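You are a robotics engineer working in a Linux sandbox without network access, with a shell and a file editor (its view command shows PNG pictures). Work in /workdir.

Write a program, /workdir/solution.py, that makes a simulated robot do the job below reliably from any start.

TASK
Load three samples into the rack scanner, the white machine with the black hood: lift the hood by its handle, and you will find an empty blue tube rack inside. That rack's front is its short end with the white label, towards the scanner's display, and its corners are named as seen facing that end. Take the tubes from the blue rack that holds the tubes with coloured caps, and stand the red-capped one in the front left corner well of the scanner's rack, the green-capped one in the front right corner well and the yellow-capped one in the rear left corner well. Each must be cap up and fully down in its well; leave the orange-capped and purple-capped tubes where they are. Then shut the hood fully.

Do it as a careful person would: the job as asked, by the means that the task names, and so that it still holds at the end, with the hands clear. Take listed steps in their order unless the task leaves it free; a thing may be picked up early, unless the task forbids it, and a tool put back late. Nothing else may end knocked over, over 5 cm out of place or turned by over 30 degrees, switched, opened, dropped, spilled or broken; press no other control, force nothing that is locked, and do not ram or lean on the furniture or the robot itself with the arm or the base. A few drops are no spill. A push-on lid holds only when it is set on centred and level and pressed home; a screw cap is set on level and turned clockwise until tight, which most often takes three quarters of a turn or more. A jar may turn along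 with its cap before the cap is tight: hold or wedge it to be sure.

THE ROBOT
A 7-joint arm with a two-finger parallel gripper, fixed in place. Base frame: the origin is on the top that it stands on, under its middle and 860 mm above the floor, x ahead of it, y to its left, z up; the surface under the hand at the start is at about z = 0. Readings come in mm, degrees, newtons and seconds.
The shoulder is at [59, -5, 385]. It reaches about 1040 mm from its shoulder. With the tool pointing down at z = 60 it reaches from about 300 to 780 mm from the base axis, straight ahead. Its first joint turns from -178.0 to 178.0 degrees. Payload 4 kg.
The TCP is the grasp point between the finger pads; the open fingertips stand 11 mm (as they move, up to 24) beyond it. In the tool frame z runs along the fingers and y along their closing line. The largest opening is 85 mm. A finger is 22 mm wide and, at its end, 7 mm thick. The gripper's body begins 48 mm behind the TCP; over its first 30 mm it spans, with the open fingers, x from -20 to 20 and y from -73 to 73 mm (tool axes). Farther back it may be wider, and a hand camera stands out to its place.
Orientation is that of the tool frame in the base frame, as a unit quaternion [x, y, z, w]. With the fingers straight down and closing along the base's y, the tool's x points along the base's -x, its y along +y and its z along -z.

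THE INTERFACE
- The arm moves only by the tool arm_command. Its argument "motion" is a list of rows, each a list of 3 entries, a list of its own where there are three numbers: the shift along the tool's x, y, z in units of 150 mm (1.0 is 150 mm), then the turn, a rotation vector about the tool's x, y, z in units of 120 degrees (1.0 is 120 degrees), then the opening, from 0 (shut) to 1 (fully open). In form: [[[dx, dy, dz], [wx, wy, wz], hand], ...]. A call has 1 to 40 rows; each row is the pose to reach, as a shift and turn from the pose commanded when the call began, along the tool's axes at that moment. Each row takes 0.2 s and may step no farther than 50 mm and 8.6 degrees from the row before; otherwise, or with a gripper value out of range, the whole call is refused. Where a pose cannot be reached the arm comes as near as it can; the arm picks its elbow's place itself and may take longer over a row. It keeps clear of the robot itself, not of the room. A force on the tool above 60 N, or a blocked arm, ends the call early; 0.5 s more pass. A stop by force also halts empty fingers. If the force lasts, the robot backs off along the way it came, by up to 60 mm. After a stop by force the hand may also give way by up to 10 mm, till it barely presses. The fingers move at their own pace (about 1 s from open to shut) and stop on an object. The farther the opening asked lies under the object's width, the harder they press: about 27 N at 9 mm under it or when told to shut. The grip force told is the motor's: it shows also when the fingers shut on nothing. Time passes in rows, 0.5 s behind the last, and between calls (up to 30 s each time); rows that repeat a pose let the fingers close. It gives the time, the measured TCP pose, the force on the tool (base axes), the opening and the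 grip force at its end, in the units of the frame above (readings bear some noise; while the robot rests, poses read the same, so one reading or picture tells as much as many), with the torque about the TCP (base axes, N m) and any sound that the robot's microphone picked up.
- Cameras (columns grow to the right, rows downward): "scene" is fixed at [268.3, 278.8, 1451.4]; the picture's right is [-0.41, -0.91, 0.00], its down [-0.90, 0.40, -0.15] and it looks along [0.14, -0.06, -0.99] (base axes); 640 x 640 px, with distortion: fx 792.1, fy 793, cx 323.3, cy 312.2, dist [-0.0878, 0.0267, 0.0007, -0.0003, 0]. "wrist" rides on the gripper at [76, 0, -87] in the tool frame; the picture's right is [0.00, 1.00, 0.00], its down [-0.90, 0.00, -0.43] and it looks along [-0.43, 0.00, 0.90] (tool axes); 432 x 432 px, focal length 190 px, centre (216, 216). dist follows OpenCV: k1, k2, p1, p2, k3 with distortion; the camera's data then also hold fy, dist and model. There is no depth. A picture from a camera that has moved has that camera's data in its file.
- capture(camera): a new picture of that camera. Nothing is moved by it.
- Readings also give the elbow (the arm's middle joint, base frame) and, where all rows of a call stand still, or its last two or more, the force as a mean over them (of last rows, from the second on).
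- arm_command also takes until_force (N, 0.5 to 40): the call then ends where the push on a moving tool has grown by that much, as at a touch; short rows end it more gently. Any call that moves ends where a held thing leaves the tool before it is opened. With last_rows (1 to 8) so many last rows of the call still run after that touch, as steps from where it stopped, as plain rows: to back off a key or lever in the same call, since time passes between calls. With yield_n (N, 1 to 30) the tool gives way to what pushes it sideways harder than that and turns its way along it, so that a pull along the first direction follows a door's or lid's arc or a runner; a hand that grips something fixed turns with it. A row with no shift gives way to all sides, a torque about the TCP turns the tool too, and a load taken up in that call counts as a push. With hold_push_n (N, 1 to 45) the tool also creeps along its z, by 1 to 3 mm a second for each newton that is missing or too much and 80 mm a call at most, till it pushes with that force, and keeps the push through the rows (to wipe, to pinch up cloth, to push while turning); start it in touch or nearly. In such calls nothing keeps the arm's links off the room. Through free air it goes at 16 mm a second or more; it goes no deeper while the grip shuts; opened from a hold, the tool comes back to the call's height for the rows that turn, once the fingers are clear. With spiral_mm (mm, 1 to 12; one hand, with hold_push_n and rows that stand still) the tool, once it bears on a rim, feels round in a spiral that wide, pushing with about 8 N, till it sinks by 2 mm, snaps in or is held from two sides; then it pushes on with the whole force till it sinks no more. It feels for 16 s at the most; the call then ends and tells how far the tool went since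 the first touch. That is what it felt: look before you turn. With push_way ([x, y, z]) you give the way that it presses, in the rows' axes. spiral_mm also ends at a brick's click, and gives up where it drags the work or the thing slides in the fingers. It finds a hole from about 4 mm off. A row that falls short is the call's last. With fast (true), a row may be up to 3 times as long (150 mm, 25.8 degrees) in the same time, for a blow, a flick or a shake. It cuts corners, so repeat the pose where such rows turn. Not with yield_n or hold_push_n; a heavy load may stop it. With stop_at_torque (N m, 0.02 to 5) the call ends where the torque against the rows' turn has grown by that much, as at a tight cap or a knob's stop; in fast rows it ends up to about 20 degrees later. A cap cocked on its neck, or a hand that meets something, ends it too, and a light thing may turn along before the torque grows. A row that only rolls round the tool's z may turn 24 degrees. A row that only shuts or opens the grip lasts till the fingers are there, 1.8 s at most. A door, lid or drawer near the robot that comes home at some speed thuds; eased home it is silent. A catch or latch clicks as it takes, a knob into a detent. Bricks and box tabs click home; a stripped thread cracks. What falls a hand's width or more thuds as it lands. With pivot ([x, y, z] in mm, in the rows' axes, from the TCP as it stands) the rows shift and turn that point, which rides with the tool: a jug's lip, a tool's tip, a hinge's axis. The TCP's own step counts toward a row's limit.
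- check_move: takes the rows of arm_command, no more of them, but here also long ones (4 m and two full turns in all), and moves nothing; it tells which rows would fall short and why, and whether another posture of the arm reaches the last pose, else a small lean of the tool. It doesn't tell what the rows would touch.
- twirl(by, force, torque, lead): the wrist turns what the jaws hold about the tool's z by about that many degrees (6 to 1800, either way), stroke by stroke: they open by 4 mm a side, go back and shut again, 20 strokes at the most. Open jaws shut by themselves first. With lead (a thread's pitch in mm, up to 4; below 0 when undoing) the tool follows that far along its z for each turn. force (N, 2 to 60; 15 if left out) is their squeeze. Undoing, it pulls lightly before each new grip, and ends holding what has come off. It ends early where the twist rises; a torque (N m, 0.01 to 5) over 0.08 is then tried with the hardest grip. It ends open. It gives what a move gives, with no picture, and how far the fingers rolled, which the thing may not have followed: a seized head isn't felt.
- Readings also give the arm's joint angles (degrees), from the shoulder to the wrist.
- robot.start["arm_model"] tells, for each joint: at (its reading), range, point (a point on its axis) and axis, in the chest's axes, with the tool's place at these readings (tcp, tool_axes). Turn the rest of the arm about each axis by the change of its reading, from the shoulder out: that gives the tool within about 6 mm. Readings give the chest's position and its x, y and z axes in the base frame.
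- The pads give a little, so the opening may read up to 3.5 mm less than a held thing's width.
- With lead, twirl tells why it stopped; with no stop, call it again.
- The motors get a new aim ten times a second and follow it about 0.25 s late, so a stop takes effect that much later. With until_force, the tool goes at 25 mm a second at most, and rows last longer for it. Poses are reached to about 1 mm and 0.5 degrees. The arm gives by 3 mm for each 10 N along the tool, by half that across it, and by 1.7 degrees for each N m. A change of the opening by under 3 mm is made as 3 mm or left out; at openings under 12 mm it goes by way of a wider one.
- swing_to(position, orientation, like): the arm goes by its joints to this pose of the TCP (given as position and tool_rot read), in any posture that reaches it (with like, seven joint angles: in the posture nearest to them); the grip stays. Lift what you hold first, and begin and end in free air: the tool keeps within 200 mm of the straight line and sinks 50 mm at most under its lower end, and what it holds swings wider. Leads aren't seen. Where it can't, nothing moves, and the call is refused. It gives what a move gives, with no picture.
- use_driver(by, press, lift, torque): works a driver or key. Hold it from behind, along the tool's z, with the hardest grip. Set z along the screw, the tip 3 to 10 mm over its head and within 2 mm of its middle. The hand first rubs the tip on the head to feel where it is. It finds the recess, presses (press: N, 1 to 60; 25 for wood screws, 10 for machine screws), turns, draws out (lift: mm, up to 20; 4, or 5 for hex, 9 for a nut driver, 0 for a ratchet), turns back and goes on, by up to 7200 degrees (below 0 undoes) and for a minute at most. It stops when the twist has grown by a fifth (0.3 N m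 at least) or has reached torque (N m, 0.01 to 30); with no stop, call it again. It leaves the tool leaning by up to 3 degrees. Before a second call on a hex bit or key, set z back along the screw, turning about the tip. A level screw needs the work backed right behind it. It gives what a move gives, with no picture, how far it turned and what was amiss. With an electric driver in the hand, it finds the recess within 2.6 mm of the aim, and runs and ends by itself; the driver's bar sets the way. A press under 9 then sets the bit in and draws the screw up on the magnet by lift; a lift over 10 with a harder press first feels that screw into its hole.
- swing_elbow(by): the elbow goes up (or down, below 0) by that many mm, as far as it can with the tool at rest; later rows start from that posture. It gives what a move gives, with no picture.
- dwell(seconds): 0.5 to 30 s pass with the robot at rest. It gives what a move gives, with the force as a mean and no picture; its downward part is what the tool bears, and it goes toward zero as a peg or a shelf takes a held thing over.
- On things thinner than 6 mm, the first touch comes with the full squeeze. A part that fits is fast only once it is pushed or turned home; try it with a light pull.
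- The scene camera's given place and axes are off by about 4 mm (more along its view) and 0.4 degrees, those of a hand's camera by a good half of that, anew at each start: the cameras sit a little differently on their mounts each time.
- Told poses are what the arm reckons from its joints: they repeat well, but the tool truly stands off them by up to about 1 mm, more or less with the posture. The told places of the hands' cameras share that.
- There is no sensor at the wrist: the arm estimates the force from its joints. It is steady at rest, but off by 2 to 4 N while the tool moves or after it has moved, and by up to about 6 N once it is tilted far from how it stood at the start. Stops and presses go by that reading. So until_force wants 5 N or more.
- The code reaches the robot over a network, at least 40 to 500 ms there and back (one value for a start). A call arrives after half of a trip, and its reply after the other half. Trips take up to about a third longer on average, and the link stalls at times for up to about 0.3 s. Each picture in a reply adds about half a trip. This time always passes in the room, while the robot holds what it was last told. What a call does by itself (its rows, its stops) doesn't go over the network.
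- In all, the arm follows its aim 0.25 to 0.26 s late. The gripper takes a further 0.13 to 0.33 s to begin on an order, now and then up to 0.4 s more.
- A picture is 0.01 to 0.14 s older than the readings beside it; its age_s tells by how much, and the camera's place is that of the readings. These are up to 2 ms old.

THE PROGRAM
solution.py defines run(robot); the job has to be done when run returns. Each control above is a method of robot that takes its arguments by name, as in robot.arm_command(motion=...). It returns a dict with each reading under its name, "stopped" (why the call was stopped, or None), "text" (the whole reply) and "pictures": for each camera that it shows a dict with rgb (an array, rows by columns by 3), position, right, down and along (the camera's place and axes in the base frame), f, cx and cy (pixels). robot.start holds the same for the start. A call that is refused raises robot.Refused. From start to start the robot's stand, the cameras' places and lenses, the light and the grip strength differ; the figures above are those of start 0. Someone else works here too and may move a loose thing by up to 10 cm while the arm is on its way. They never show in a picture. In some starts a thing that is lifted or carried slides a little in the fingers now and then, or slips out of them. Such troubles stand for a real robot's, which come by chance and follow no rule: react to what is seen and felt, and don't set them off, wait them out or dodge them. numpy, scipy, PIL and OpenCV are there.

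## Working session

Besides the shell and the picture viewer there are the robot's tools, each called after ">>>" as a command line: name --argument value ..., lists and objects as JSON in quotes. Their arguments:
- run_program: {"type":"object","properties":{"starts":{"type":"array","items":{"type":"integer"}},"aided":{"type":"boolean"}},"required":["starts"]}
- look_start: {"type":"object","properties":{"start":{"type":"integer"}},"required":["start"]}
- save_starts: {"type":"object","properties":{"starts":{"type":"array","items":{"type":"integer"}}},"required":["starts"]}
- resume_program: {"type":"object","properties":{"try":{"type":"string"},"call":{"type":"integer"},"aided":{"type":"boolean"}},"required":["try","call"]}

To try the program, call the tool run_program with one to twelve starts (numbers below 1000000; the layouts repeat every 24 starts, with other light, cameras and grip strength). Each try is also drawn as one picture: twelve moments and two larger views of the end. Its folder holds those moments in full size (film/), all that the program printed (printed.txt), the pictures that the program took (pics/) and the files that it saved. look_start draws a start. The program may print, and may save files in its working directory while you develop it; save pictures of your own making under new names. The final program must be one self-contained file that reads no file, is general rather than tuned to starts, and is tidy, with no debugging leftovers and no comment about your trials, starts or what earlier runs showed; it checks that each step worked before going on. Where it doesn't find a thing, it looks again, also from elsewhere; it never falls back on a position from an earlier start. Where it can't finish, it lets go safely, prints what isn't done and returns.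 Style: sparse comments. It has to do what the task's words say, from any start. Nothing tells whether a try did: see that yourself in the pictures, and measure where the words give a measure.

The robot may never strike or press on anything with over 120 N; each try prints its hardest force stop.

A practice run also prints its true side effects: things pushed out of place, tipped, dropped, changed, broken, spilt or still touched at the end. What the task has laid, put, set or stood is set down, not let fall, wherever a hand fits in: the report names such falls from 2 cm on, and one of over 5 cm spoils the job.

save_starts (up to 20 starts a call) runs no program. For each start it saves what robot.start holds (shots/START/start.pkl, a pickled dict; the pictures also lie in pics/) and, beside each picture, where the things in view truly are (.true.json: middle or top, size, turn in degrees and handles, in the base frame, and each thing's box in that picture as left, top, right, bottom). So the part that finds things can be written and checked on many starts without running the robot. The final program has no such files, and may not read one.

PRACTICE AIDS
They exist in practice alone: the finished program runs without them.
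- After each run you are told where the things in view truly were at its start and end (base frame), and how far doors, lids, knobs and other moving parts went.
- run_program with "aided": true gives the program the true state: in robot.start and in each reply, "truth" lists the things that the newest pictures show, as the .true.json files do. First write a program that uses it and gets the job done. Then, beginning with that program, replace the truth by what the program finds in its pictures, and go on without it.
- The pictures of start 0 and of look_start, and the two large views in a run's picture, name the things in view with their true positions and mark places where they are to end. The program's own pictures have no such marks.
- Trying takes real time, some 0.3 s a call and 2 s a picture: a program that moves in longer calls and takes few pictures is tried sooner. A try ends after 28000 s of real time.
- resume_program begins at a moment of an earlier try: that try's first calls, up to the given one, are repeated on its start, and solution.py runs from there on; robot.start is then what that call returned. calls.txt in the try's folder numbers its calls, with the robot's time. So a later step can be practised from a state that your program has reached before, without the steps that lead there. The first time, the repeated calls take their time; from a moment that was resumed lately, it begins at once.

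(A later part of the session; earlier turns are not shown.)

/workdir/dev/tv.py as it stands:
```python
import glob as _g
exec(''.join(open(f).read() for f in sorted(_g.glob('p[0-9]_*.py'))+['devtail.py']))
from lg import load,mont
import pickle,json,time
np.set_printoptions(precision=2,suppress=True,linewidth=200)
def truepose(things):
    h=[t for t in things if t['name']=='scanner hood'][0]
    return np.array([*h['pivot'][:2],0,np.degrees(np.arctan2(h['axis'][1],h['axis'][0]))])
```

```bash
cd /workdir/dev && cat p4_job.py
```

```text
# ---------------------------------------------------------------- the job

class Job:
    def __init__(self, robot):
        self.robot, self.arm = robot, Arm(robot)
        self.home = self.arm.position
        self.scenes, self.wall, self.tried = [], [], []
        self.scanner = self.nest = self.source = self.bare = None
        self.caps = {}  # tops of the tubes that stand in racks
        self.astray = {}  # where tubes that are in neither hand nor rack were last
        self.loaded, self.shut = set(), True

    @property
    def side(self):
        """The sign of the scanner's x on its side away from the robot."""
        return np.sign(axes(self.scanner)[:, 0] @ outward(self.scanner))

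    @property
    def way(self):
        """The way the hand leans over the scanner's rack, which keeps its body off the hood."""
        return axes(self.scanner) @ (heading(-25) * [self.side, 1, 1])

    # -- keeping clear

    def boxes(self):
        """Known obstacles as (pose, middle, half size)."""
        if self.scanner is None:
            return []
        hood = ((0, 100, 100), (60, 100, 31)) if self.shut else ((0, -40, 172), (60, 45, 100))
        racks = [(rack, (0, 0, 0), (43, 64, RACK_TOP)) for rack in (self.nest, self.source) if rack is not None]
        tubes = [(np.r_[top, 0], (0, 0, -20), (4.5, 4.5, 20)) for top in self.caps.values()]
        return [(self.scanner, *hood), (self.scanner, (0, 90, 0), (75, 110, DECK_TOP))] + racks + tubes + self.wall

    def floor_under(self, point):
        return max([0] + [pose[2] + half[2] for pose, middle, half in self.boxes()
                          if middle[2] == 0 and (abs(within(pose, point) - middle) < half)[:2].all()])

    def crowding(self, position, rotation, opening, margin):
        """By how much the hand comes nearer than the margin to a known obstacle."""
        points = hand_shape(opening) @ rotation.T + position
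        return sum(max(margin - (abs(within(pose, points) - middle) - half).max(1).min(), 0)
                   for pose, middle, half in self.boxes())

    def scan_bench(self):
        self.scene()
        seeds = self.nest[:3] * FLAT + np.array([r * heading(a) for r in (150, 200, 250) for a in range(0, 360, 5)])
        seeds = seeds[apart(seeds, SHOULDER) < apart(self.nest, SHOULDER)]
        self.bare = np.max([bare_bench(view, seeds) for view in self.scenes[:3] + self.scenes[3:][-3:]], 0)

    def clutter(self, points):
        """How far the bench under the points is covered by things, from 0 to 1."""
        return 1 - self.scenes[0].sample(self.bare, points * FLAT)

    def mind_wall(self, rack):
        """Takes all that is behind the last bare bench near the rack for an obstacle."""
        near = within(self.scanner, rack[:3]) + lattice(range(-200, 201, 20), range(-400, -80, 10), [0])
        self.scan_bench()
        bare = near[self.clutter(placed(self.scanner, near)) < 0.5]
        back = bare[:, 1].min(initial=near[-1, 1]) - 15
        note("wall", back)  #D
        self.wall = [(self.scanner, (0, back - 500, 500), (2000, 500, 500))]

    def travel(self, position, rotation, step=35):
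        """Goes straight, over the top or round by the scanner's front, whichever is shortest and clear."""
        here, now = self.arm.aim
        goal, lowest = (position, rotation), min(here[2], position[2], CRUISE) - 15
        routes = [[goal]] + [[(raised(here, z), now), (raised(position, z), rotation), goal] for z in (220, 340)]
        if self.scanner is not None:
            aside = placed(self.scanner, (-self.side * 170, 190, 220))
            routes.append([(aside, now), (aside, rotation), goal])
        routes = [stops for stops in routes if all(self.arm.joints.solve(*s) is not None for s in stops[:-1])]
        self.arm.through(min(routes, key=lambda stops: sum(
            1 + max(lowest - p[2], 0) + 5 * self.crowding(p, r, self.arm.opening, 10)
            for p, r in self.arm.way_through(stops))), step)

    def choose(self, options, margin):
        """Of (cost, position, rotation, opening) the best that is clear and in reach from above."""
        best, least = None, np.inf
        for cost, position, rotation, opening in sorted(options, key=lambda option: option[0]):
            if cost < least and not self.crowding(position, rotation, opening, -4):
                first = cost  #D
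                cost += 0.2 * abs(roll_of(position, rotation) - roll_of(*self.arm.aim))
                cost += 30 * self.crowding(position, rotation, opening, margin)
                cost += max(self.arm.joints.strain(p, rotation) for p in (position, raised(position, CRUISE)))
                if cost < least:
                    best, least = (position, rotation, opening), cost
                    own = first  #D
        if best is None:
            raise Failed("the hand has no clear way there")
        note("chose", DEV.local(best[0]), "roll", roll_of(*best[:2]), "cost", own, least, "crowd", self.crowding(*best, margin), best[2], "tilt", np.degrees(np.arcsin(best[1][2, 0])))  #D
        return best

    # -- looking

    def scene(self):
        self.scenes.append(View(self.robot.capture(camera="scene")["pictures"]["scene"]))
        return self.scenes[-1]

    def survey(self):
        """Views of the bench: those at hand first, then new ones with the arm at other places."""
        yield from list(self.scenes[:1])
        for swing in (None, 0, 20, -20):
            if swing is not None:
                position = SHOULDER + 300 * outward(self.home, swing) - 50 * UP
                self.travel(position, leaning(outward(position, 3 * swing), 10))
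            yield self.scene()
            yield self.arm.look()

    def sightings(self, model, avoid=()):
        for view in self.survey():
            pose = locate(view, model, view.sight_line(view.centre, 0.0), 650, avoid=avoid)
            note("sighting", model.__name__, view.on_hand, pose if pose is None else DEV.pose(pose))  #D
            if pose is not None:
                yield pose * [1, 1, 0, 1]

    def view_of(self, spot, distance, rolls=ROLLS):
        rotations = [leaning(outward(spot, roll), LEAN) for roll in rolls]
        places = [(raised(spot - r @ (ahead, 0, distance), 110), r, ahead) for r in rotations for ahead in (60, 120)]
        position, rotation, _ = self.choose([(ahead, p, r, self.arm.opening) for p, r, ahead in places], 20)
        self.travel(raised(position, CRUISE), rotation)
        self.arm.swing(raised(position, CRUISE), rotation)
        self.arm.go(position)
        return self.arm.look()

    def rolled_views(self, rolls):
        position, rotation = self.arm.aim
        views = []
        for roll in rolls:
            pose = position, rotation @ turn(UP, roll)
            if self.arm.joints.strain(*pose) < 100:
                self.arm.through([pose])
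                views.append(self.arm.look())
        return views

    def above_handle(self, scanner):
        aim = placed(scanner, (0, 170, 110))
        rotation = leaning(outward(aim), LEAN)
        return aim - 140 * rotation[:, 2], rotation

    def find_scanner(self):
        for rough in self.sightings(Scanner):
            self.arm.swing(*self.above_handle(rough))
            views = [self.arm.look()] + self.rolled_views((90, -90))
            for view in views:
                pose = locate(view, Scanner, rough[:3], 120)
                if pose is not None and apart(pose, rough) < 40:
                    self.scanner = fit(views, Scanner, pose * [1, 1, 0, 1], 0.1)[0]
                    note("scanner", DEV.pose(self.scanner))  #D
                    return
        raise Failed("the scanner was not found")

    def view_nest(self):
        self.travel(placed(self.scanner, NEST) + 78 * UP - 60 * self.way, leaning(self.way, LEAN))
        return self.arm.look()

    def sees_nest(self, view):
        """Takes the pose of the scanner's rack from the view, and the scanner's if it has been moved."""
        expected, yaw = placed(self.scanner, NEST), self.scanner[3]
        for half, turns in ((12, [-2, 0, 2]), (130, range(-45, 46, 3))):
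            pose = locate(view, Rack, expected, half, yaw + np.array(turns))
            if pose is not None:
                self.nest = fit([view], Rack, np.r_[pose[:2], NEST[2], pose[3]], 0.1)[0]
                note("sees nest", DEV.pose(pose), DEV.pose(self.nest))  #D
                if apart(self.nest, expected) > 6 or abs(self.nest[3] - yaw) > 2:
                    self.scanner = np.r_[placed(self.nest, -NEST), self.nest[3]]
                return True
        return False

    def find_nest(self):
        """Finds the scanner's rack and, from several sides of it, how the hand's camera truly sits."""
        aim = placed(self.scanner, NEST + (0, 30, RACK_TOP))
        rotation = leaning(outward(aim), LEAN)
        self.travel(aim - 110 * rotation[:, 2], rotation)
        views = [self.arm.look()] + self.rolled_views((-90 * self.side, 90 * self.side))
        self.travel(placed(self.scanner, (-self.side * 100, 170, 190)), leaning(self.way, LEAN))
        views += [self.arm.look(), self.view_nest()]
        if not any(self.sees_nest(view) for view in views[::-1]):
            raise Failed("no rack was found in the scanner")
        self.nest = fit(views, Rack, self.nest, 0.1, np.array([2, 2, 3, 0.2, 0.2, 0.2]))[0]
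        note("nest", DEV.pose(self.nest), "mount", self.arm.mount)  #D

    def find_source(self):
        """Takes a close look at the rack with the coloured caps, wherever it stands by now."""
        avoid = [self.nest]
        for guess in itertools.chain([] if self.source is None else [self.source], self.sightings(Rack, avoid)):
            if not self.wall:
                self.mind_wall(guess)
            close = True
            for _ in range(5):
                view = self.view_of(guess[:3] + RACK_TOP * UP, 100 if close else 220)
                pose = locate(view, Rack, guess[:3] * FLAT, 150, avoid=avoid)
                note("source", close, pose if pose is None else DEV.pose(pose))  #D
                if pose is None and not close:
                    break
                if pose is not None and close and apart(pose, guess) < 35:
                    caps = caps_in(view, pose)
                    note({c: within(pose, t)[:2] for c, t in caps.items()})  #D
                    if caps:
                        if self.source is None:
                            self.scan_bench()
                        self.source = pose
                        self.caps = {**caps, **{c: self.well_top(c) for c in self.loaded}}
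                        return caps
                    avoid.append(pose)
                    break
                guess, close = (guess, False) if pose is None else (pose, True)
        raise Failed("the rack with the coloured caps was not found")

    def views_round(self, spot, distance, rolls):
        views = [self.view_of(spot, distance, rolls)]
        position, rotation = self.arm.aim
        for shift in ((0, 55, 0), (-50, 0, 0), (0, -55, 0), (50, 0, 0)):
            pose = position + rotation @ shift * FLAT, rotation
            if len(views) < 4 and not self.crowding(*pose, self.arm.opening, 15) and self.arm.joints.strain(*pose) < 100:
                self.travel(*pose)
                views.append(self.arm.look())
        return views

    def find_stray(self, colour):
        """Searches where the tube was last, then along its whole way and round the scanner."""
        last, near = self.astray[colour], -self.side
        spots = [last, last, (self.nest[:3] + self.source[:3]) / 2, self.nest[:3], self.source[:3], self.free_spot(),
                 *placed(self.scanner, [(near * 110, 100, 0), (0, 260, 0), (near * 60, -110, 0), (-near * 120, 100, 0)])]
        for count, spot in enumerate(spots):
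            rolls = [r for r in ROLLS if count != 1 or abs(wrapped(r - roll_of(*self.arm.aim))) > 75]
            tube = np.r_[spot[:2], self.floor_under(spot)], 0 * UP
            with contextlib.suppress(Failed):
                for distance in (150, 90):
                    views = tube and self.views_round(tube[0] + 15 * tube[1], distance, rolls)
                    tube, rolls = views and stray_tube(views, colour, self.caps.values(), self.floor_under), ROLLS
                note("stray", tube and (DEV.local(tube[0]), tube[1]), DEV.tube(colour))  #D
                if tube:
                    return tube
        return None

    def well_top(self, colour):
        return placed(self.nest, ORDER[colour]) + CAP_TOP * UP

    def check_nest(self):
        view = self.view_nest()
        self.sees_nest(view)
        before, self.loaded = self.loaded, {c for c in ORDER if cap_is_at(view, c, self.well_top(c))}
        for colour in before - self.loaded:
            self.astray[colour] = self.caps.pop(colour)
        self.caps.update({c: self.well_top(c) for c in self.loaded})

    # -- the hood

    def at_handle(self, angle, back=0):
        hinge_axis = axes(self.scanner)[:, 0]
        rotation = turn(hinge_axis, 0.1 * angle - 10) @ leaning(self.side * hinge_axis, 20)
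        bar = placed(self.scanner, HINGE + turn((1, 0, 0), angle) @ (HANDLE - HINGE))
        return bar - (14 + back) * rotation[:, 2], rotation

    def move_hood(self, angles):
        """Leads the hood by its handle through the angles; tells whether it came all the way."""
        arm = self.arm
        arm.opening = 20
        self.travel(*self.at_handle(angles[0], 70))
        arm.swing(*arm.aim)
        arm.go(*self.at_handle(angles[0], 28))
        arrived = False
        if not arm.feel(self.at_handle(angles[0])[0], 4, 8) and arm.grip():
            arc = [self.at_handle(a) for a in angles]
            try:
                arm.follow(arc)
                arrived = np.linalg.norm(arm.position - arc[-1][0]) < 4
            except Failed:
                if arm.holding:
                    arm.follow(arc[int(np.argmin([np.linalg.norm(p - arm.position) for p, _ in arc]))::-1])
        arm.open(20)
        arm.go(arm.aim[0] - 70 * arm.aim[1][:, 2])
        return arrived

    def check_hood(self):
        """Looks from above whether the hood is shut."""
        self.shut = False
        self.travel(*self.above_handle(self.scanner))
        for roll in (0, -45):
            for view in self.rolled_views([roll]):
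                pose = locate(view, Scanner, self.scanner[:3], 130)
                note("hood", pose if pose is None else DEV.pose(pose))  #D
                if pose is not None:
                    self.shut = True
                    return

    def open_hood(self):
        for _ in range(4):
            self.find_scanner()
            if self.move_hood(np.r_[0:HOOD_OPEN:3, [HOOD_OPEN - 1] * 2]):
                self.shut = False
            else:
                self.check_hood()
            if not self.shut:
                return
        raise Failed("the hood did not open")

    def shut_hood(self):
        for _ in range(3):
            self.move_hood(np.r_[HOOD_OPEN:3:-3, 2.5, 1.5, 0.7, 0, 0, 0])
            self.check_hood()
            if self.shut:
                return
        raise Failed("the hood did not shut")

    # -- the tubes

    def come_down(self, position, rotation, opening, above):
        self.arm.opening = opening
        self.travel(raised(position + above * UP, min(self.arm.aim[0][2], CRUISE)), rotation)
        self.arm.go(position + above * UP)

    def lift(self, colour, widest=11):
        """Grips and draws the tube up; gives the hand's pose at the grip."""
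        arm = self.arm
        opening = arm.opening
        self.astray[colour] = arm.position
        if not arm.grip(widest):
            arm.open(opening)
            raise Failed("the fingers did not get hold of it")
        gripped = arm.position, arm.rotation
        clear = arm.aim[0] + 28 * UP, arm.aim[1]
        arm.follow(arm.line(arm.aim, clear, 7) + arm.line(clear, (raised(clear[0], CRUISE), clear[1]), 25))
        return gripped

    def take_standing(self, colour, top):
        """Gives the tube's foot in the tool's axes."""
        self.caps.pop(colour, None)
        rotations = [leaning(outward(top, roll), LEAN) for roll in range(-140, 141, 10)]
        options = [(20 * abs(shift), top - 8 * UP - 18 * r[:, 2] + shift * r[:, 0] * FLAT, r, 16)
                   for r in rotations for shift in (0, 7, -7)]
        position, rotation, opening = self.choose(options, 4)
        self.come_down(position, rotation, opening, 36)
        if not cap_is_at(self.arm.look(), colour, top):
            raise Failed("its cap was no longer there")
        if self.arm.feel(position, 4, 8):
            raise Failed("the hand met something on its way down")
        position, rotation = self.lift(colour)
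        return (top - TUBE * UP - position) @ rotation * [1, 0, 1]

    def touch_down(self, position, width):
        """Feels for the surface that the fingertips should meet, and leaves them room to close to the width."""
        self.arm.feel(position + 6 * UP, 4, 7)
        if self.arm.position[2] < position[2] + 8:
            self.arm.feel(position - 6 * UP, 1)
        surface = self.arm.position[2] - position[2]
        note("touch down", surface)  #D
        if surface > 4.5:
            raise Failed("the hand met something on its way down")
        self.arm.rise(0.8 + fingertips(width) - fingertips(self.arm.opening))
        return surface

    def awkwardness(self, spot, way):
        """How little room the slanted hand has to take a tube that lies on the spot."""
        rotation = leaning(-way, STEEP_LEAN - 90)
        room = placed(np.r_[spot, bearing(-way)], lattice(range(-70, 171, 10), range(-75, 76, 10), [0]))
        return (self.clutter(room).sum() + self.crowding(raised(spot, 20), rotation, 24, 30)
                + self.arm.joints.strain(raised(spot, CRUISE), rotation))

    def free_spot(self):
        spots = [SHOULDER * FLAT + r * outward(self.nest, a) for r in range(360, 441, 20) for a in range(-45, 46, 3)]
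        return min(spots, key=lambda s: self.awkwardness(s, -outward(s)) + 0.02 * apart(s, self.nest) + 0.05 * apart(s, SHOULDER))

    def lies_ready(self, cap, way):
        spot = self.free_spot()
        return (cap[2] < 9 and way @ outward(cap) < -0.8
                and self.awkwardness(cap + 19 * way, unit(way * FLAT)) < self.awkwardness(spot, -outward(spot)) + 12)

    def grasps_from_above(self, middle, way):
        """Options for a lying tube: across it, askew or by its ends. Every other try reckons with a wall beside it."""
        tried = [(p, r) for p, r in self.tried if apart(p, middle) < 25]
        beside = lattice(range(10, 50, 5), range(-20, 21, 10), [0])
        wall = max(self.scanner[3] + np.arange(0, 360, 90), key=lambda a: self.clutter(placed(np.r_[middle, a], beside)).sum())
        skews = 0, 20, -20, 90, wrapped(wall - bearing(way), 180), wrapped(wall + 90 - bearing(way), 180)
        for skew, flip, tilt, shift in itertools.product(skews, (0, 180), (0, 4, -4, 8, -8, 20, -20), (0, 5, -5, 10, -10)):
            if abs(tilt) > 10 and abs(skew) > 35:
                continue
            rotation = leaning(heading(bearing(-way) + skew + flip), tilt)
            opening = np.interp(abs(skew), (0, 45, 90), (18, 46, 54))
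            position = middle - rotation @ (shift, 0, fingertips(opening))
            points = hand_shape(opening) @ rotation.T + position
            heights = points[:, 2] - points[:, 2].min()
            position[2] += middle[2] - points[:, 2].min()
            cost = min(2 * abs(skew), 80) + flip / 3 + 3 * abs(tilt) + 3 * abs(shift)
            cost += 120 * sum(apart(p, position) < 3 and abs(r[:, 1] @ rotation[:, 1]) > 0.98 for p, r in tried)
            if middle[2] < 15:
                cost += self.clutter(points) @ np.interp(heights, (20, 40, 70), (0.5, 0.1, 0))
                beyond = ((points[heights < 55] - middle) @ heading(wall)).max() - 21 * abs(way @ heading(wall))
                cost += 50 * max(beyond - 1.5, 0) * (len(tried) % 2)
            yield cost, position, rotation, opening

    def lay_out(self, colour, cap, way):
        """Takes a lying tube from above and lays it on a free spot, cap outward. A grip askew only turns it."""
        position, rotation, opening = self.choose(self.grasps_from_above(cap + 19 * way, way), 3)
        way = unit(way * FLAT)
        skew = np.degrees(np.arcsin(min(abs(way @ rotation[:, 1]), 1)))
        self.tried.append((position, rotation))
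        self.come_down(position, rotation, opening, max(25, 105 - position[2]))
        self.touch_down(position - 4 * UP, TUBE if skew > 75 else 0)
        if 35 < skew < 75:
            self.arm.open(10)
            if self.arm.gap < 14:
                self.tried.pop()
            self.arm.open(opening)
            self.arm.go(raised(self.arm.aim[0], CRUISE))
            return
        self.lift(colour, TUBE + 4)
        lies = way if self.arm.gap > 15 else rotation[:, 0] * np.sign(rotation[:, 0] @ way)
        spot = self.free_spot()
        rotation = turn(UP, bearing(-outward(spot)) - bearing(lies)) @ rotation
        roll = roll_of(spot, rotation)
        self.put_down(colour, spot, turn(UP, np.clip(roll, -150, 150) - roll) @ rotation)
        self.tried = []

    def put_down(self, colour, spot, rotation):
        self.travel(raised(spot, CRUISE), rotation, 22)
        self.arm.go(raised(spot, 65), step=20)
        self.arm.feel(spot, 2)
        self.astray[colour] = self.arm.position
        self.arm.open(self.arm.gap + 14)
        self.arm.go(raised(self.arm.aim[0] + 30 * UP, CRUISE))

    def take_lying(self, colour, cap, way):
        """Takes the tube by its cap end, with the hand so slanted that it can be turned upright."""
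        way = unit(way * FLAT)
        rotation = leaning(-way, STEEP_LEAN - 90)
        position = (cap + 7 * way) * FLAT - rotation @ (11, 0, TIP)
        self.arm.go(raised(self.arm.aim[0], CRUISE))
        self.come_down(position, rotation, 24, 70)
        surface = self.touch_down(position, 0)
        position, rotation = self.lift(colour)
        foot = (cap + (TUBE - 2) * way) * FLAT + (surface + 4.5) * UP
        return (foot - position) @ rotation * [1, 0, 1]

    def insert(self, colour, foot, lean):
        """Feels for the well by light touches, each where it most likely is, and lets go only inside it."""
        arm, rotation = self.arm, leaning(self.way, lean)
        self.travel(raised(placed(self.nest, (-self.side * 120, 0, 0)), CRUISE), leaning(self.way, LEAN), 22)
        self.sees_nest(arm.look())
        if lean != LEAN:
            arm.swing(arm.aim[0] + 40 * self.way, rotation)
        self.travel(self.nest[:3] + (RACK_TOP + 13) * UP - rotation @ foot, rotation, 22)
        mouth = placed(self.nest, ORDER[colour]) + RACK_TOP * UP - rotation @ foot
        if lean == LEAN:
            seen = foot_offset(arm.look(), arm.position + arm.rotation @ foot, self.way)
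            mouth -= (seen - np.clip(seen / 2, -0.6, 0.6)) * self.way
        note("insert", colour, "foot", foot, DEV.tube(colour))  #D
        below_fingers = (rotation @ ((-11, 0, TIP) - foot))[2]
        depth, height = min(WELL_DEPTH + 2, below_fingers - 1), 10
        ticks = np.arange(-3.6, 3.7, 0.2)
        offsets = lattice(ticks, ticks, [0]).reshape(len(ticks), -1, 3)
        likely = (1 + (offsets @ self.way / 1.4) ** 2 + (offsets @ rotation[:, 1]) ** 2) ** -2
        for _ in range(30):
            aim = mouth + offsets.reshape(-1, 3)[blurred(likely, 2.5).argmax()]
            arm.go(aim + height * UP, step=22)
            arm.feel(aim - depth * UP, 2)
            sunk = mouth[2] - arm.position[2]
            note("  poke", (aim - mouth) @ np.c_[self.way, rotation[:, 1]], (arm.position - mouth) @ np.c_[self.way, rotation[:, 1]], "sunk", sunk, "of", depth)  #D
            if sunk > 5:
                if sunk < depth - 4:
                    arm.feel(aim - depth * UP, 2, 8)
                self.astray[colour] = arm.position
                arm.open(16)
                arm.rise(40)
                return
            likely *= 1 - 0.9 * np.exp(-(apart(offsets, arm.position - mouth) / 0.7) ** 4)
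            height = 2.5 - sunk
            arm.follow([(aim + height * UP, rotation)])
        raise Failed("it did not go into its well")

    def fetch(self, colour):
        """One step towards having the tube in its well; tells whether there is hope of another."""
        if colour not in self.astray:
            caps = self.find_source()
            if colour not in caps:
                self.astray[colour] = self.source[:3]
                return True
            self.insert(colour, self.take_standing(colour, caps[colour]), LEAN)
        else:
            tube = self.find_stray(colour)
            if tube is None:
                return False
            cap, way = tube
            if way[2] > -0.9:
                self.scan_bench()
                if not self.lies_ready(cap, way):
                    self.lay_out(colour, cap, way)
                    return True
                self.insert(colour, self.take_lying(colour, cap, way), STEEP_LEAN)
            elif np.linalg.norm(cap + 2 * UP - self.well_top(colour)) > 4:
                self.insert(colour, self.take_standing(colour, cap + 2 * UP), LEAN)
        self.check_nest()
        return True

    def free_hand(self, colour):
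        """Gets the hand up and empty after a mishap."""
        self.arm.go(raised(self.arm.aim[0] + 20 * UP, CRUISE), step=20)
        if self.arm.holding:
            self.scan_bench()
            spot = self.free_spot()
            self.put_down(colour, spot, leaning(outward(spot), 0))

    def load(self, colour):
        mishap = False
        for _ in range(20):
            try:
                if mishap:
                    self.free_hand(colour)
                mishap = False
                if colour in self.loaded or not self.fetch(colour):
                    return
            except Failed as trouble:
                print(f"{colour} tube: {trouble}")
                note("TROUBLE", trouble, DEV.local(self.arm.position))  #D
                mishap = self.arm.holding or not mishap
                if isinstance(trouble, Slipped):
                    self.astray[colour] = self.arm.position
                    self.arm.opening = 20
        self.free_hand(colour)

    def work(self):
        self.open_hood()
        self.find_nest()
        for colour in 2 * list(ORDER):
            self.load(colour)
        if len(self.loaded) == len(ORDER):
            self.shut_hood()


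def run(robot):
    job = Job(robot)
    try:
        job.work()
    except (Failed, robot.Refused) as trouble:
        print(f"Stopped: {trouble}")
    for colour in ORDER:
        if colour not in job.loaded:
            print(f"Not done: the {colour}-capped tube is not in its well.")
    if not job.shut:
        print("Not done: the hood is not shut.")
```

```bash
cd /workdir/dev && cat p1_vision.py p3_arm.py
```

```text
# ---------------------------------------------------------------- seeing

def blurred(image, sigma):
    return cv2.GaussianBlur(image, (0, 0), sigma)


class View:
    """A picture; `mount` corrects the told camera by a shift and a turn in its own axes."""

    def __init__(self, pic, mount=None):
        self.pic, self.on_hand = pic, mount is not None
        self.mount = np.zeros(6) if mount is None else mount
        self.rgb = np.asarray(pic["rgb"], np.float32)
        self.grey, self.blue, self.soft = self.rgb.mean(2), self.rgb[..., 2].copy(), blurred(self.rgb, 1.2)
        self.focal = np.array([pic["f"], pic.get("fy", pic["f"])])
        self.centre = np.array([pic["cx"], pic["cy"]]) - 0.5

    def camera(self, mount=None):
        mount = self.mount if mount is None else mount
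        told = np.column_stack([self.pic[k] for k in ("right", "down", "along")])
        return self.pic["position"] + told @ mount[:3], told @ Rot.from_rotvec(np.radians(mount[3:])).as_matrix()

    def pixels(self, points):
        eye, rot = self.camera()
        d = (points - eye) @ rot
        depth = np.maximum(d[..., 2], 1e-3)
        x, y = np.clip(d[..., 0] / depth, -1.3, 1.3), np.clip(d[..., 1] / depth, -1.3, 1.3)
        if "dist" in self.pic:
            k1, k2, p1, p2, k3 = self.pic["dist"]
            r = x * x + y * y
            g = 1 + r * (k1 + r * (k2 + r * k3))
            x, y = x * g + 2 * p1 * x * y + p2 * (r + 2 * x * x), y * g + 2 * p2 * x * y + p1 * (r + 2 * y * y)
        return np.stack([x, y], -1) * self.focal + self.centre

    def shows(self, points):
        u, v = np.moveaxis(self.pixels(points), -1, 0)
        rows, cols = self.grey.shape
        inside = (u > 1) & (v > 1) & (u < cols - 2) & (v < rows - 2)
        if self.on_hand:
            inside &= v < self.centre[1] + 10 + 0.5 * np.maximum(abs(u - self.centre[0]) - 100, 0)
        return inside

    def sample(self, image, points):
        u, v = np.moveaxis(self.pixels(points), -1, 0)
        if image.ndim == 3:
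            return np.stack([map_coordinates(image[..., c], [v, u], order=1) for c in range(3)], -1)
        return map_coordinates(image, [v, u], order=1)

    def sight_line(self, pixel, heights):
        eye, rot = self.camera()
        ray = rot @ np.r_[(pixel - self.centre) / self.focal, 1]
        return eye + np.multiply.outer((heights - eye[2]) / min(ray[2], -0.1), ray)

    def plan(self, image, middle, half, step):
        """The picture laid out on the level plane round `middle`, and that plane's points."""
        ticks = np.arange(-half, half + step, step)
        x, y = np.meshgrid(ticks, ticks)
        points = np.stack([x, y, 0 * x], -1) + middle
        return self.sample(image, points), points


def matches(view, model, middle, half, yaws, avoid):
    """The poses at which the model's top face fits the picture best."""
    image, points = view.plan(model.tone(view), middle + model.top * UP, half + model.radius, model.step)
    n = int(model.radius / model.step)
    x, y = np.meshgrid(*[np.arange(-n, n + 1) * model.step] * 2)
    image = blurred(image, 0.5)
    best, best_yaw = np.full(image.shape, -1.0), np.zeros(image.shape)
    for yaw in yaws:
        c, s, _ = heading(yaw)
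        face, mask = (a.astype(np.float32) for a in model.face(c * x + s * y, c * y - s * x))
        face = (face - face[mask > 0].mean()) * mask
        mean, square = (cv2.filter2D(a, -1, mask / mask.sum()) for a in (image, image * image))
        spread = np.sqrt((np.maximum(square - mean * mean, 0) + 0.2) * mask.sum())
        score = cv2.filter2D(image, -1, face / np.linalg.norm(face)) / spread
        best_yaw[score > best] = yaw
        best = np.maximum(best, score)
    best[~view.shows(points) | (abs(points - middle)[..., :2].max(-1) > half)] = -1
    for other in avoid:
        best[apart(points, other) < model.radius] = -1
    poses = []
    while len(poses) < model.tries and best.max() > 0.3:
        at = np.unravel_index(best.argmax(), best.shape)
        poses.append(np.array([*points[at][:2], middle[2], best_yaw[at]]))
        best[apart(points, points[at]) < model.spacing] = -1
    return poses


def trace(view, model, pose, reach):
    """Looks across each of the model's lines for it; gives the marks found and their rays."""
    points, normals, kinds, weights = model.marks(within(pose, view.camera()[0]))
    across = np.arange(-reach - 3, reach + 3.01, 0.25)
    along = np.linspace(-2.5, 2.5, 6)[:, None] * np.cross(UP, normals)[:, None, None]
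    patch = placed(pose, points[:, None, None] + across[:, None, None] * normals[:, None, None] + along)
    shown = view.shows(patch).all((1, 2))
    profile = view.sample(model.lines(view), patch).mean(2)
    ridge = -gaussian_filter1d(profile, 4 * model.blur, order=2, mode="nearest") * (4 * model.blur) ** 2
    edge = -gaussian_filter1d(profile, 3, order=1, mode="nearest") * 3
    answer = np.where(kinds[:, None] == 0, ridge, edge * kinds[:, None])[:, 12:-12]
    top = answer.argmax(1)
    at = np.clip(top, 1, answer.shape[1] - 2)
    a, b, c = (answer[np.arange(len(at)), at + k] for k in (-1, 0, 1))
    offset = across[12 + at] + 0.125 * (c - a) / np.maximum(2 * b - a - c, 1e-6)
    good = shown & (top == at) & (b > 1 + 0.02 * profile.mean(1))
    eye, rot = view.camera()
    rays = (placed(pose, points + offset[:, None] * normals) - eye) @ rot
    return points[good], normals[good], weights[good], rays[good], len(points)


def misfit(view, traced, pose, mount=None):
    points, normals, _, rays, _ = traced
    eye, rot = view.camera(mount)
    eye, rays = within(pose, eye), rays @ rot.T @ axes(pose)
    hits = eye + rays * ((points[:, 2] - eye[2]) / rays[:, 2])[:, None]
    return ((hits - points) * normals).sum(1)


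def fit(views, model, pose, z_slack, mount_trust=None):
    """Refines a pose; with `mount_trust` also the camera mount that the views share.

    Gives the pose and, for each view, the share of the model's lines that lie where they should.
    """
    first, mount = pose.copy(), views[0].mount
    first_mount = mount.copy()
    for reach in model.reaches:
        traced = [trace(v, model, pose, reach) for v in views]

        def errors(x):
            tried = None if mount_trust is None else x[4:]
            e = np.concatenate([misfit(v, t, x[:4], tried) * t[2] for v, t in zip(views, traced)]) / model.scatter
            priors = [(x[:4] - first) / [50, 50, z_slack, 50]]
            if mount_trust is not None:
                priors.append((x[4:] - first_mount) / mount_trust)
            return np.concatenate([0.5 * np.sign(e) * np.sqrt(np.log1p(e * e)), *priors])

        x = least_squares(errors, pose if mount_trust is None else np.r_[pose, mount], ftol=1e-6).x
        pose = x[:4]
        if mount_trust is not None:
            mount[:] = x[4:]
    return pose, [np.sum(abs(misfit(v, t, pose)) < 2.5 * model.scatter) / t[4] for v, t in zip(views, traced)]


def locate(view, model, middle, half, yaws=None, avoid=()):
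    """The model's pose within `half` of `middle`, or None."""
    found, best = None, model.enough
    for rough in matches(view, model, middle, half, model.yaws if yaws is None else yaws, avoid):
        pose, (share,) = fit([view], model, rough, 4)
        if share > best and model.confirmed(view, pose):
            found, best = pose, share
            if share > 0.85:
                break
    return found


class Rack:
    top, radius, step, spacing, tries, yaws = RACK_TOP, 74, 2.0, 6, 6, np.arange(0, 180, 3)
    blur, scatter, reaches, enough = 0.9, 0.2, (3.5, 2, 1.5), 0.5

    @staticmethod
    def tone(view):
        return np.sqrt(view.blue)

    @staticmethod
    def lines(view):
        return view.blue

    @staticmethod
    def face(x, y):
        walls = np.maximum(*(np.exp(-wrapped(a, PITCH) ** 2 / 3) for a in (x, y)))
        rim = np.clip(np.maximum(abs(x) - 36, abs(y) - 54) / 2 + 0.7, 0, 1)
        return np.maximum(0.7 * walls, rim), (abs(x) < 39.5) & (abs(y) < 60)

    @staticmethod
    def marks(eye):
        long_walls = lattice(np.arange(-3, 4), np.arange(-5.5, 6), [0]) * PITCH
        cross_walls = lattice(np.arange(-3.5, 4), np.arange(-5, 6), [0]) * PITCH
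        normals = np.array([[1.0, 0, 0]] * len(long_walls) + [[0, 1.0, 0]] * len(cross_walls))
        return np.vstack([long_walls, cross_walls]) + RACK_TOP * UP, normals, np.zeros(len(normals)), np.ones(len(normals))

    @staticmethod
    def confirmed(view, pose):
        """On all four sides the last row of wells is dark and the rim beyond it bright."""
        for k, sign in itertools.product((0, 1), (-1, 1)):
            row = WELLS[sign * WELLS[:, k] == WELLS[:, k].max()] + RACK_TOP * UP
            wells, rim = (np.median(view.sample(view.blue, placed(pose, row + np.eye(3)[k] * sign * d))) for d in (0, 6))
            if rim < 1.15 * wells:
                return False
        return True


class Scanner:
    """The shut scanner: a dark hood with one line of white lettering on a white deck."""
    top, radius, step, spacing, tries, yaws = HOOD_TOP, 165, 3.5, 12, 24, np.arange(0, 360, 4)
    blur, scatter, reaches, enough = 2.5, 0.6, (9, 5, 3), 0.45
    hood, deck, lettering = (59.8, 8.0, 169.3), (75.0, -20.0, 200.0), 130.0

    @staticmethod
    def tone(view):
        return np.sqrt(view.grey)

    @staticmethod
    def lines(view):
        return 16 * np.sqrt(view.grey)

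    @classmethod
    def face(cls, x, y):
        side, rear, front = cls.hood
        words = np.exp(-(y - cls.lettering) ** 2 / 16) * np.clip((46 - abs(x)) / 4, 0, 1)
        return words, (abs(x) < side - 4) & (y > rear + 5) & (y < front - 8)

    @classmethod
    def marks(cls, eye):
        def outline(side, rear, front, z, kind):
            rows = [(s * side, y, z, s, 0, 0, kind) for s in (-1, 1) for y in np.arange(rear + 14, front - 13, 8)]
            return rows + [(x, y, z, 0, s, 0, kind) for s, y in ((-1, rear), (1, front))
                           for x in np.linspace(14 - side, side - 14, 14)]

        side, rear, front = cls.hood
        deck = np.array(outline(*cls.deck, DECK_TOP - 1, 1))
        hidden = np.zeros(len(deck), bool)
        for z in (DECK_TOP + 20, HOOD_TOP - 20, HOOD_TOP):
            p = deck[:, :3] + (eye - deck[:, :3]) * (z - DECK_TOP) / (eye[2] - DECK_TOP)
            hidden |= (abs(p[:, 0]) < side + 3) & (p[:, 1] > rear - 3) & (p[:, 1] < front + 3)
        hood = np.array(outline(*cls.hood, HOOD_TOP - 2, -1))
        facing = ((eye - hood[:, :3]) * hood[:, 3:6]).sum(1) > 5
        words = [(x, cls.lettering, HOOD_TOP, 0, 1, 0, 0) for x in np.linspace(-40, 40, 14)]
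        rows = np.vstack([deck[~hidden], hood[~facing], words])
        return rows[:, :3], rows[:, 3:6], rows[:, 6], np.ones(len(rows))

    @classmethod
    def confirmed(cls, view, pose):
        points, normals, kinds, _ = cls.marks(within(pose, view.camera()[0]))
        deck = placed(pose, (points - 3 * normals)[kinds == 1])
        words = placed(pose, points[kinds == 0])
        dark = np.median(view.sample(view.grey, placed(pose, lattice((-40, 0, 40), (40, 75, 110), [HOOD_TOP]))))
        deck = deck[view.shows(deck)]
        return len(deck) > 5 and all(np.median(view.sample(view.grey, p)) > 1.5 * dark + 10 for p in (deck, words))



# ---------------------------------------------------------------- moving

def leaning(way, tilt):
    """Tool axes: the camera on the side `way`, the fingers pointing down and `tilt` degrees towards it."""
    cos, sin, _ = heading(tilt)
    x, z = cos * way + sin * UP, sin * way - cos * UP
    return np.column_stack([x, np.cross(z, x), z])


def outward(point, roll=0):
    return heading(bearing(point[:3] - SHOULDER) + roll)


def roll_of(position, rotation):
    return wrapped(bearing(rotation[:, 1]) + 90 - bearing(position - SHOULDER))


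def long_roll(start, end):
    """Made by rows, such a roll would swing the elbow out sideways."""
    return abs(roll_of(*end) - roll_of(*start)) > 35


def raised(position, height):
    return np.r_[position[:2], max(position[2], height)]


def fingertips(opening):
    return TIP - max(opening - 13, 0) ** 2 / 420


def hand_shape(opening):
    """Points that fill the hand and its camera, in the tool's axes."""
    z = np.r_[np.arange(fingertips(opening), -80, -6), np.arange(-80, -300, -20)]
    half_x = np.interp(-z, (0, 14, 22, 48, 72, 80, 160), (11, 13, 18, 20, 20, 38, 46))
    spread = np.minimum(opening / 2 + np.array([7, 9, 15, 33, 52, 60]), 73)
    half_y = np.interp(-z, (-20, -5, 14, 22, 48, 75, 105), np.r_[spread, 45])
    square = lattice(np.linspace(-1, 1, 4), np.linspace(-1, 1, 8), [1])
    body = square * np.column_stack([half_x, half_y, z])[:, None]
    return np.vstack([*body, lattice((55, 80, 105), (-25, 0, 25), (-125, -100, -75))])


class Joints:
    def __init__(self, start):
        model, chest, origin = start["arm_model"], np.array(start["chest axes"]), start["chest position"]
        self.at, self.range = np.array(model["at"]), np.array(model["range"])
        self.points, self.axes = model["point"] @ chest + origin, model["axis"] @ chest
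        self.tcp, self.tool = model["tcp"] @ chest + origin, (model["tool_axes"] @ chest).T

    def forward(self, angles):
        rot, shift, points, ways = np.eye(3), np.zeros(3), [], []
        turns = Rot.from_rotvec(self.axes * np.radians(angles - self.at)[:, None]).as_matrix()
        for point, axis, own in zip(self.points, self.axes, turns):
            points.append(rot @ point + shift)
            ways.append(rot @ axis)
            rot, shift = rot @ own, shift + rot @ (point - own @ point)
        return rot @ self.tcp + shift, rot @ self.tool, np.array(points), np.array(ways)

    def solve(self, position, rotation):
        """The joint angles with the elbow straight up and the wrist not flipped, or None."""
        angles = np.array([bearing(position - WRIST * rotation[:, 2] - SHOULDER), 40, 0, 80, 0, 60, roll_of(position, rotation)])
        free = [0, 1, 3, 4, 5, 6]
        for _ in range(30):
            tcp, tool, points, ways = self.forward(angles)
            error = np.r_[(position - tcp) / 300, Rot.from_matrix(rotation @ tool.T).as_rotvec()]
            if np.linalg.norm(error) < 1e-3:
                if abs(wrapped(angles[4])) > 90:
                    angles[4:] = angles[4] + 180, -angles[5], angles[6] + 180
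                return wrapped(angles) if self.slack(wrapped(angles)).min() > 2 else None
            jacobian = np.vstack([np.cross(ways, tcp - points).T / 300, ways.T])[:, free]
            step = np.degrees(np.linalg.solve(jacobian.T @ jacobian + 1e-3 * np.eye(6), jacobian.T @ error))
            angles[free] += step * min(1, 20 / abs(step).max())
            angles[3] = max(angles[3], 1)
        return None

    def slack(self, angles):
        return np.minimum(angles - self.range[:, 0], self.range[:, 1] - angles)

    def strain(self, position, rotation):
        """A cost that grows as the joints near their limits and as the wrist straightens."""
        angles = self.solve(position, rotation)
        return np.inf if angles is None else (np.maximum(25 - np.r_[self.slack(angles), abs(angles[5])], 0) ** 2).sum() / 10


class Arm:
    """Moves to poses in the base frame and keeps track of the commanded one, which rows start from."""

    def __init__(self, robot):
        self.robot, self.joints = robot, Joints(robot.start)
        self.mount, self.holding = np.zeros(6), False
        self.read(robot.start)
        self.aim, self.opening = (self.position, self.rotation), np.clip(self.gap, 0, 85)

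    def read(self, reply):
        self.position = np.array(reply["position"], float)
        self.rotation = Rot.from_quat(reply["tool_rot"]).as_matrix()
        self.gap = reply["finger_gap"]

    def look(self):
        return View(self.robot.capture(camera="wrist")["pictures"]["wrist"], self.mount)

    def line(self, start, end, step):
        """Poses straight from one to the other."""
        by = Rot.from_matrix(start[1].T @ end[1]).as_rotvec()
        count = int(max(np.linalg.norm(end[0] - start[0]) / step, np.degrees(np.linalg.norm(by)) / 8)) + 1
        return [(start[0] + s * (end[0] - start[0]), start[1] @ Rot.from_rotvec(s * by).as_matrix())
                for s in np.linspace(0, 1, count + 1)[1:]]

    def arc(self, start, end):
        """Poses on the way that the joints take from one to the other."""
        first, last = self.joints.solve(*start), self.joints.solve(*end)
        if first is None or last is None:
            return self.line(start, end, 25)
        steps = np.linspace(first, last, int(abs(last - first).sum() / 8) + 2)[1:-1]
        stops = [start] + [self.joints.forward(angles)[:2] for angles in steps] + [end]
        return [pose for a, b in zip(stops, stops[1:]) for pose in self.line(a, b, 35)]

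    def way_through(self, stops):
        return [pose for a, b in zip([self.aim] + stops, stops)
                for pose in (self.arc(a, b) if long_roll(a, b) else self.line(a, b, 25))]

    def settle(self, reply, aim):
        """Takes in a move's reply; tells whether it ended at a touch."""
        self.read(reply)
        stopped = reply["stopped"] or next((key for key in reply if key.startswith("out of reach")), "")
        touched = "as much as was asked" in stopped
        if touched:
            way = unit(aim[0] - self.aim[0])
            self.aim = aim[0] + way * (way @ (self.position - aim[0])), aim[1]
        else:
            self.aim = (self.position, self.rotation) if stopped else aim
        if self.holding and (self.gap < 3 or "left the tool" in stopped):
            self.holding = False
            raise Slipped("it slipped out of the fingers")
        if stopped and not touched:
            raise Failed(stopped)
        return touched

    def follow(self, poses, **limits):
        for first in range(0, len(poses), 40):
            (p0, r0), part = self.aim, poses[first:first + 40]
            rows = [[((p - p0) @ r0 / 150).tolist(), (Rot.from_matrix(r0.T @ r).as_rotvec(degrees=True) / 120).tolist(),
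                     float(self.opening / 85)] for p, r in part]
            if self.settle(self.robot.arm_command(motion=rows, **limits), part[-1]):
                return True
        return False

    def go(self, position, rotation=None, step=35):
        end = position, self.aim[1] if rotation is None else rotation
        self.follow(self.line(self.aim, end, step) + [end] * 2)

    def through(self, stops, step=35):
        for stop in stops:
            if long_roll(self.aim, stop):
                self.swing(*stop)
            else:
                self.go(*stop, step)

    def rise(self, by, step=35):
        self.go(self.aim[0] + by * UP, step=step)

    def feel(self, position, step=3, force=6):
        """Goes straight to the position unless it touches something first, and tells whether it did."""
        end = position, self.aim[1]
        return self.follow(self.line(self.aim, end, step) + [end], until_force=force)

    def swing(self, position, rotation):
        """Goes by the joints into the plain elbow-up posture, which also fixes the commanded pose anew."""
        like = self.joints.solve(position, rotation)
        if like is not None:
            with contextlib.suppress(self.robot.Refused):
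                reply = self.robot.swing_to(position=position.tolist(), like=like.tolist(),
                                            orientation=Rot.from_matrix(rotation).as_quat().tolist())
                self.settle(reply, (position, rotation))
                return
        self.follow(self.arc(self.aim, (position, rotation)))

    def open(self, opening):
        self.opening, self.holding = opening, False
        self.follow([self.aim])

    def grip(self, widest=11):
        self.open(0)
        self.holding = 5 < self.gap < widest
        return self.holding
```

```bash
cd /workdir/dev && cat groups.py cands.py build.sh drops.py; cat devtail.py | head -120
```

```text
from tv import *
import sys,os,re,io
from multiprocessing import Pool
def groups(run):
    d='/workdir/runs/'+run
    L=dict(pickle.load(open(d+'/log.pkl','rb'))); st=pickle.load(open(d+'/state.pkl','rb'))
    out=[];cur=None
    for line in open(d+'/out.txt'):
        m=re.search(r'\.pic (\d+) wrist',line)
        if ' chose ' in line or ' stray ' in line or 'candidate' in line or 'TROUBLE' in line:
            if cur and len(cur)>1: out.append(cur)
            cur=[] if re.search(r'chose.*cost (60|120) ',line) else None
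        elif 'source' in line or 'cap check' in line or 'sees nest' in line: cur=None
        elif m and cur is not None: cur.append(m.group(1))
    res=[]
    for g in out:
        tubes={}
        for t in g:
            for th in L[t].get('truth',[]):
                if th['name'].endswith('capped tube'): tubes[th['name'].split()[0]]=th
        res.append((run,g,[L[t]['pictures']['wrist'] for t in g],tubes,st))
    return res
def job_for(st):
    j=Job.__new__(Job); j.scanner,j.nest,j.source,j.caps,j.wall,j.shut=st['scanner'],st['nest'],st['source'],{},[],False
    return j
def test(a):
    run,g,pics,tubes,st=a
    DEV.S=st['S']; views=[View(p,st['mount']) for p in pics]; j=job_for(st); lines=[]
    home={}
    for c,t in tubes.items():
        p=np.array(t['centre'])
        if t['tilt']<10 and (p[2]<25 and apart(p,st['source'])<62 or c in ORDER and np.linalg.norm(p+23*UP-j.well_top(c))<4): home[c]=p+23*UP
    for c in ORDER:
        if c not in tubes: home[c+'?']=j.well_top(c)
    j.caps=home
    for c in ORDER:
        DEV.out=io.StringIO()
        if c in home or c not in tubes:
            r=stray_tube(views,c,home.values(),j.floor_under)
            if r is not None and min(apart(r[0],h) for h in [*home.values(),*placed(st['source'],[(31.5,49.5,0),(-31.5,49.5,0),(-4.5,49.5,0)])])<12: continue
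        r=stray_tube(views,c,home.values(),j.floor_under)
        t=tubes.get(c) if c not in home else None
        if t is not None and sum(v.shows(np.array([t['centre']]))[0] for v in views)<2 and r is None: continue
        if t is None:
            kind='ok0' if r is None else 'FALSE'; info='' if r is None else f'{DEV.local(r[0])} {r[1]}'
        elif r is None: kind,info='MISS',f"{DEV.local(t['centre'])} tilt {t['tilt']}"
        else:
            e=r[0]+21*r[1]-t['centre']; da=wrapped(bearing(r[1])-t['yaw']-90,180) if t['tilt']>20 else 0
            kind='ok' if np.linalg.norm(e)<5 else 'BAD'; info=f"{DEV.local(t['centre'])} tilt {t['tilt']} err {np.round(e,1)} da {da:.0f}"
        d=t and min(np.linalg.norm(v.camera()[0]-t['centre']) for v in views)
        lines.append((kind,f"{run} {g[0]}x{len(g)} {c} {kind} d{d or 0:.0f} {info}",DEV.out.getvalue()))
    return lines
if __name__=='__main__':
    show=sys.argv[1].split(','); G=[g for r in sys.argv[2:] for d in sorted(_g.glob('/workdir/runs/'+r+'*')) for g in groups(os.path.basename(d))] if 0 else None
    import glob
    G=[g for r in sys.argv[2:] for d in sorted(glob.glob('/workdir/runs/'+r+'*')) for g in groups(os.path.basename(d))]
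    with Pool() as p: R=[l for ls in p.map(test,G) for l in ls]
    for k,l,det in R:
        if k in show:
            print(l)
            if 'v' in show: print(det,end='')
    from collections import Counter; print(Counter(k for k,_,_ in R))
# scatter of candidate features, true vs false
from groups import *
import glob
def cand(a):
    run,g,pics,tubes,st=a; out=[]
    for k,l,det in test(a):
        c=l.split()[2]; t=tubes.get(c)
        for m in re.finditer(r'candidate \[(.*?)\] s (\S+) agree (\d) body (\S+)',det):
            p=np.array(m.group(1).split(),float); kind='false'
            if t is not None:
                q=within(st['S'],t['centre'])
                if t['tilt']<20 and apart(p,q)<7: kind='stand'
                elif t['tilt']>=20 and abs(np.linalg.norm(p-q)-21)<5 and float(m.group(2))>=max(float(x) for x in re.findall(r' s (\S+)',det))*0.7: kind='lie'
            out.append((c,kind,float(m.group(2)),int(m.group(3)),float(m.group(4)),p,l.split()[0]+' '+l.split()[1]))
    return out
if __name__=='__main__':
    G=[g for r in sys.argv[1:] for d in sorted(glob.glob('/workdir/runs/'+r+'*')) for g in groups(os.path.basename(d))]
    with Pool() as p: R=[l for ls in p.map(cand,G) for l in ls]
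    pickle.dump(R,open('cands.pkl','wb'))
    im=np.full((520,1560,3),255,np.uint8)
    for c,k,s,a,b,_,_ in R:
        x=int(20+520*list(ORDER).index(c)+s*60); y=int(500-np.sqrt(b)*60)
        cv2.circle(im,(x,y),4,{'false':(0,0,255),'stand':(255,0,0),'lie':(0,160,0)}[k],-1 if a>1 else 1)
    for i in range(3):
        for s in range(9): cv2.putText(im,str(s),(16+520*i+60*s,518),0,0.4,(0,0,0))
        for b in (1,2,5,10,20,40): cv2.putText(im,str(b),(520*i,int(504-np.sqrt(b)*60)),0,0.4,(0,0,0))
    cv2.imwrite('z.png',im)
#!/bin/bash
# build.sh final | dev [extra hook file]
cd /workdir/dev
if [ "$1" = final ]; then cat p[0-9]_*.py | grep -v '#D$' > ../solution.py
else cat p[0-9]_*.py devtail.py $2 > ../solution.py; fi
python -m py_compile ../solution.py && wc -l ../solution.py

def hooks(robot):
    rng = np.random.default_rng(int(abs(robot.start["position"][0]) * 10 + robot.start["pictures"]["scene"]["f"] * 10) + SEED)
    pending = {c: rng.choice(KINDS) for c in DROP}
    insert = Job.insert
    import builtins
    globals()["print"] = lambda *a, **k: builtins.print(*a, **k) if "file" in k or "tube:" not in a[0] else None

    def dropping(self, colour, foot, lean):
        if colour not in pending:
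            return insert(self, colour, foot, lean)
        kind, arm, R = pending.pop(colour), self.arm, leaning(self.way, LEAN)
        goal = raised(placed(self.nest, (-self.side * 120, 0, 0)), CRUISE), R
        drift = 0 * UP
        if kind == "source":
            arm.rise(-rng.uniform(0, 70))
            drift = rng.uniform(0, 3) * heading(rng.uniform(0, 360))
        elif kind == "carry":
            arc = arm.arc(arm.aim, goal)
            drift = rng.uniform(0, 8) * unit(goal[0] - arm.aim[0])
            p, r = arc[rng.integers(len(arc))]
            arm.swing(p - 2 * drift, r)
        elif kind == "sponge":
            arm.go(placed(self.scanner, (-310, -70, 150)))
            drift = 3 * heading(rng.uniform(0, 360))
        elif kind == "reader":
            arm.swing(placed(self.scanner, (-190, 80, 160)), R)
            drift = 3 * heading(rng.uniform(0, 360))
        else:
            self.travel(*goal)
            a = self.nest[:3] + (RACK_TOP + 13) * UP - R @ foot
            b = placed(self.nest, ORDER[colour]) + (RACK_TOP + 10) * UP - R @ foot
            s = rng.uniform(0.2, 1)
            drift = rng.uniform(0, 12) * unit(a - goal[0] if kind == "edge" else b - a)
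            arm.go((goal[0] + s * (a - goal[0]) if kind == "edge" else a + s * (b - a)) - (2 if kind == "edge" else 5) * drift)
        arm.opening, arm.holding = 20, False
        arm.follow([(arm.aim[0] + k * drift, arm.aim[1]) for k in range(1, 6)])
        note("DROP", colour, kind, DEV.local(arm.position))
        raise Slipped("dropped on purpose")
    Job.insert = dropping


# ---- dev only
import pickle, traceback, time
np.set_printoptions(precision=1, suppress=True, linewidth=250, legacy="1.25") if np.__version__ >= "2" else np.set_printoptions(precision=1, suppress=True, linewidth=250)


class DEV:
    S, truth, log, clock, out = None, [], [], 0, None

    @staticmethod
    def local(p):
        return np.round(p if DEV.S is None else within(DEV.S, p), 1)

    @staticmethod
    def pose(p):
        return DEV.local(p[:3]), round(float(wrapped(p[3] - (0 if DEV.S is None else DEV.S[3]))), 1)

    @staticmethod
    def tube(c):
        t = [t for t in DEV.truth if t["name"] == c + " capped tube"]
        return ("true", DEV.local(t[0]["centre"]), t[0]["yaw"], t[0]["tilt"]) if t else ""


def note(*a):
    print("%6.1f" % DEV.clock, *[round(float(x), 2) if isinstance(x, (float, np.floating)) else x for x in a], file=DEV.out, flush=True)


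class Spy:
    def __init__(self, robot):
        self.robot, self.start, self.Refused, self.n = robot, robot.start, robot.Refused, 0

    def __getattr__(self, name):
        def call(**kw):
            try:
                r = getattr(self.robot, name)(**kw)
            except self.Refused as e:
                note("REFUSED", name, e)
                raise
            self.n += 1
            DEV.clock = r.get("clock", DEV.clock)
            if name == "capture":
                DEV.truth = r.get("truth", [])
                DEV.log.append(("%d" % len(DEV.log), r))
                note("    .pic", len(DEV.log) - 1, kw["camera"])
            elif name == "check_move":
                if "every row" not in r["text"]:
                    note("    .check", r["text"][:200])
            else:
                note("    .%s" % name[:3], self.n, len(kw.get("motion", "")), DEV.local(r["position"]), "F", r["contact_force"], "g", r["finger_gap"], [round(v) for v in r["joint angles"]], (r["stopped"] or "")[:150].replace("the force on the tool changed by as much as was asked; the commanded pose now lies on the row's line, as far along as the tool got", "TOUCH"), r.get("heard", ""))
            return r
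        return call


plain_run = run


def run(robot):
    DEV.out = open("out.txt", "w")
    hood = [t for t in robot.start.get("truth", []) if t["name"] == "scanner hood"]
    if hood:
        DEV.S = np.array([*hood[0]["pivot"][:2], 0, bearing(hood[0]["axis"])])
    find = Job.find_scanner

    def found(self):
        find(self)
        DEV.job = self
        if DEV.S is None:
            DEV.S = self.scanner.copy()
    Job.find_scanner = found
    hooks(robot)
    try:
        plain_run(Spy(robot))
    except Exception:
        note(traceback.format_exc())
        raise
    finally:
        job = getattr(DEV, "job", None)
        state = job and dict(S=DEV.S, mount=job.arm.mount, scanner=job.scanner, nest=job.nest, source=job.source)
        pickle.dump(DEV.log, open("log.pkl", "wb"))
        pickle.dump(state, open("state.pkl", "wb"))


def hooks(robot):
    pass
```

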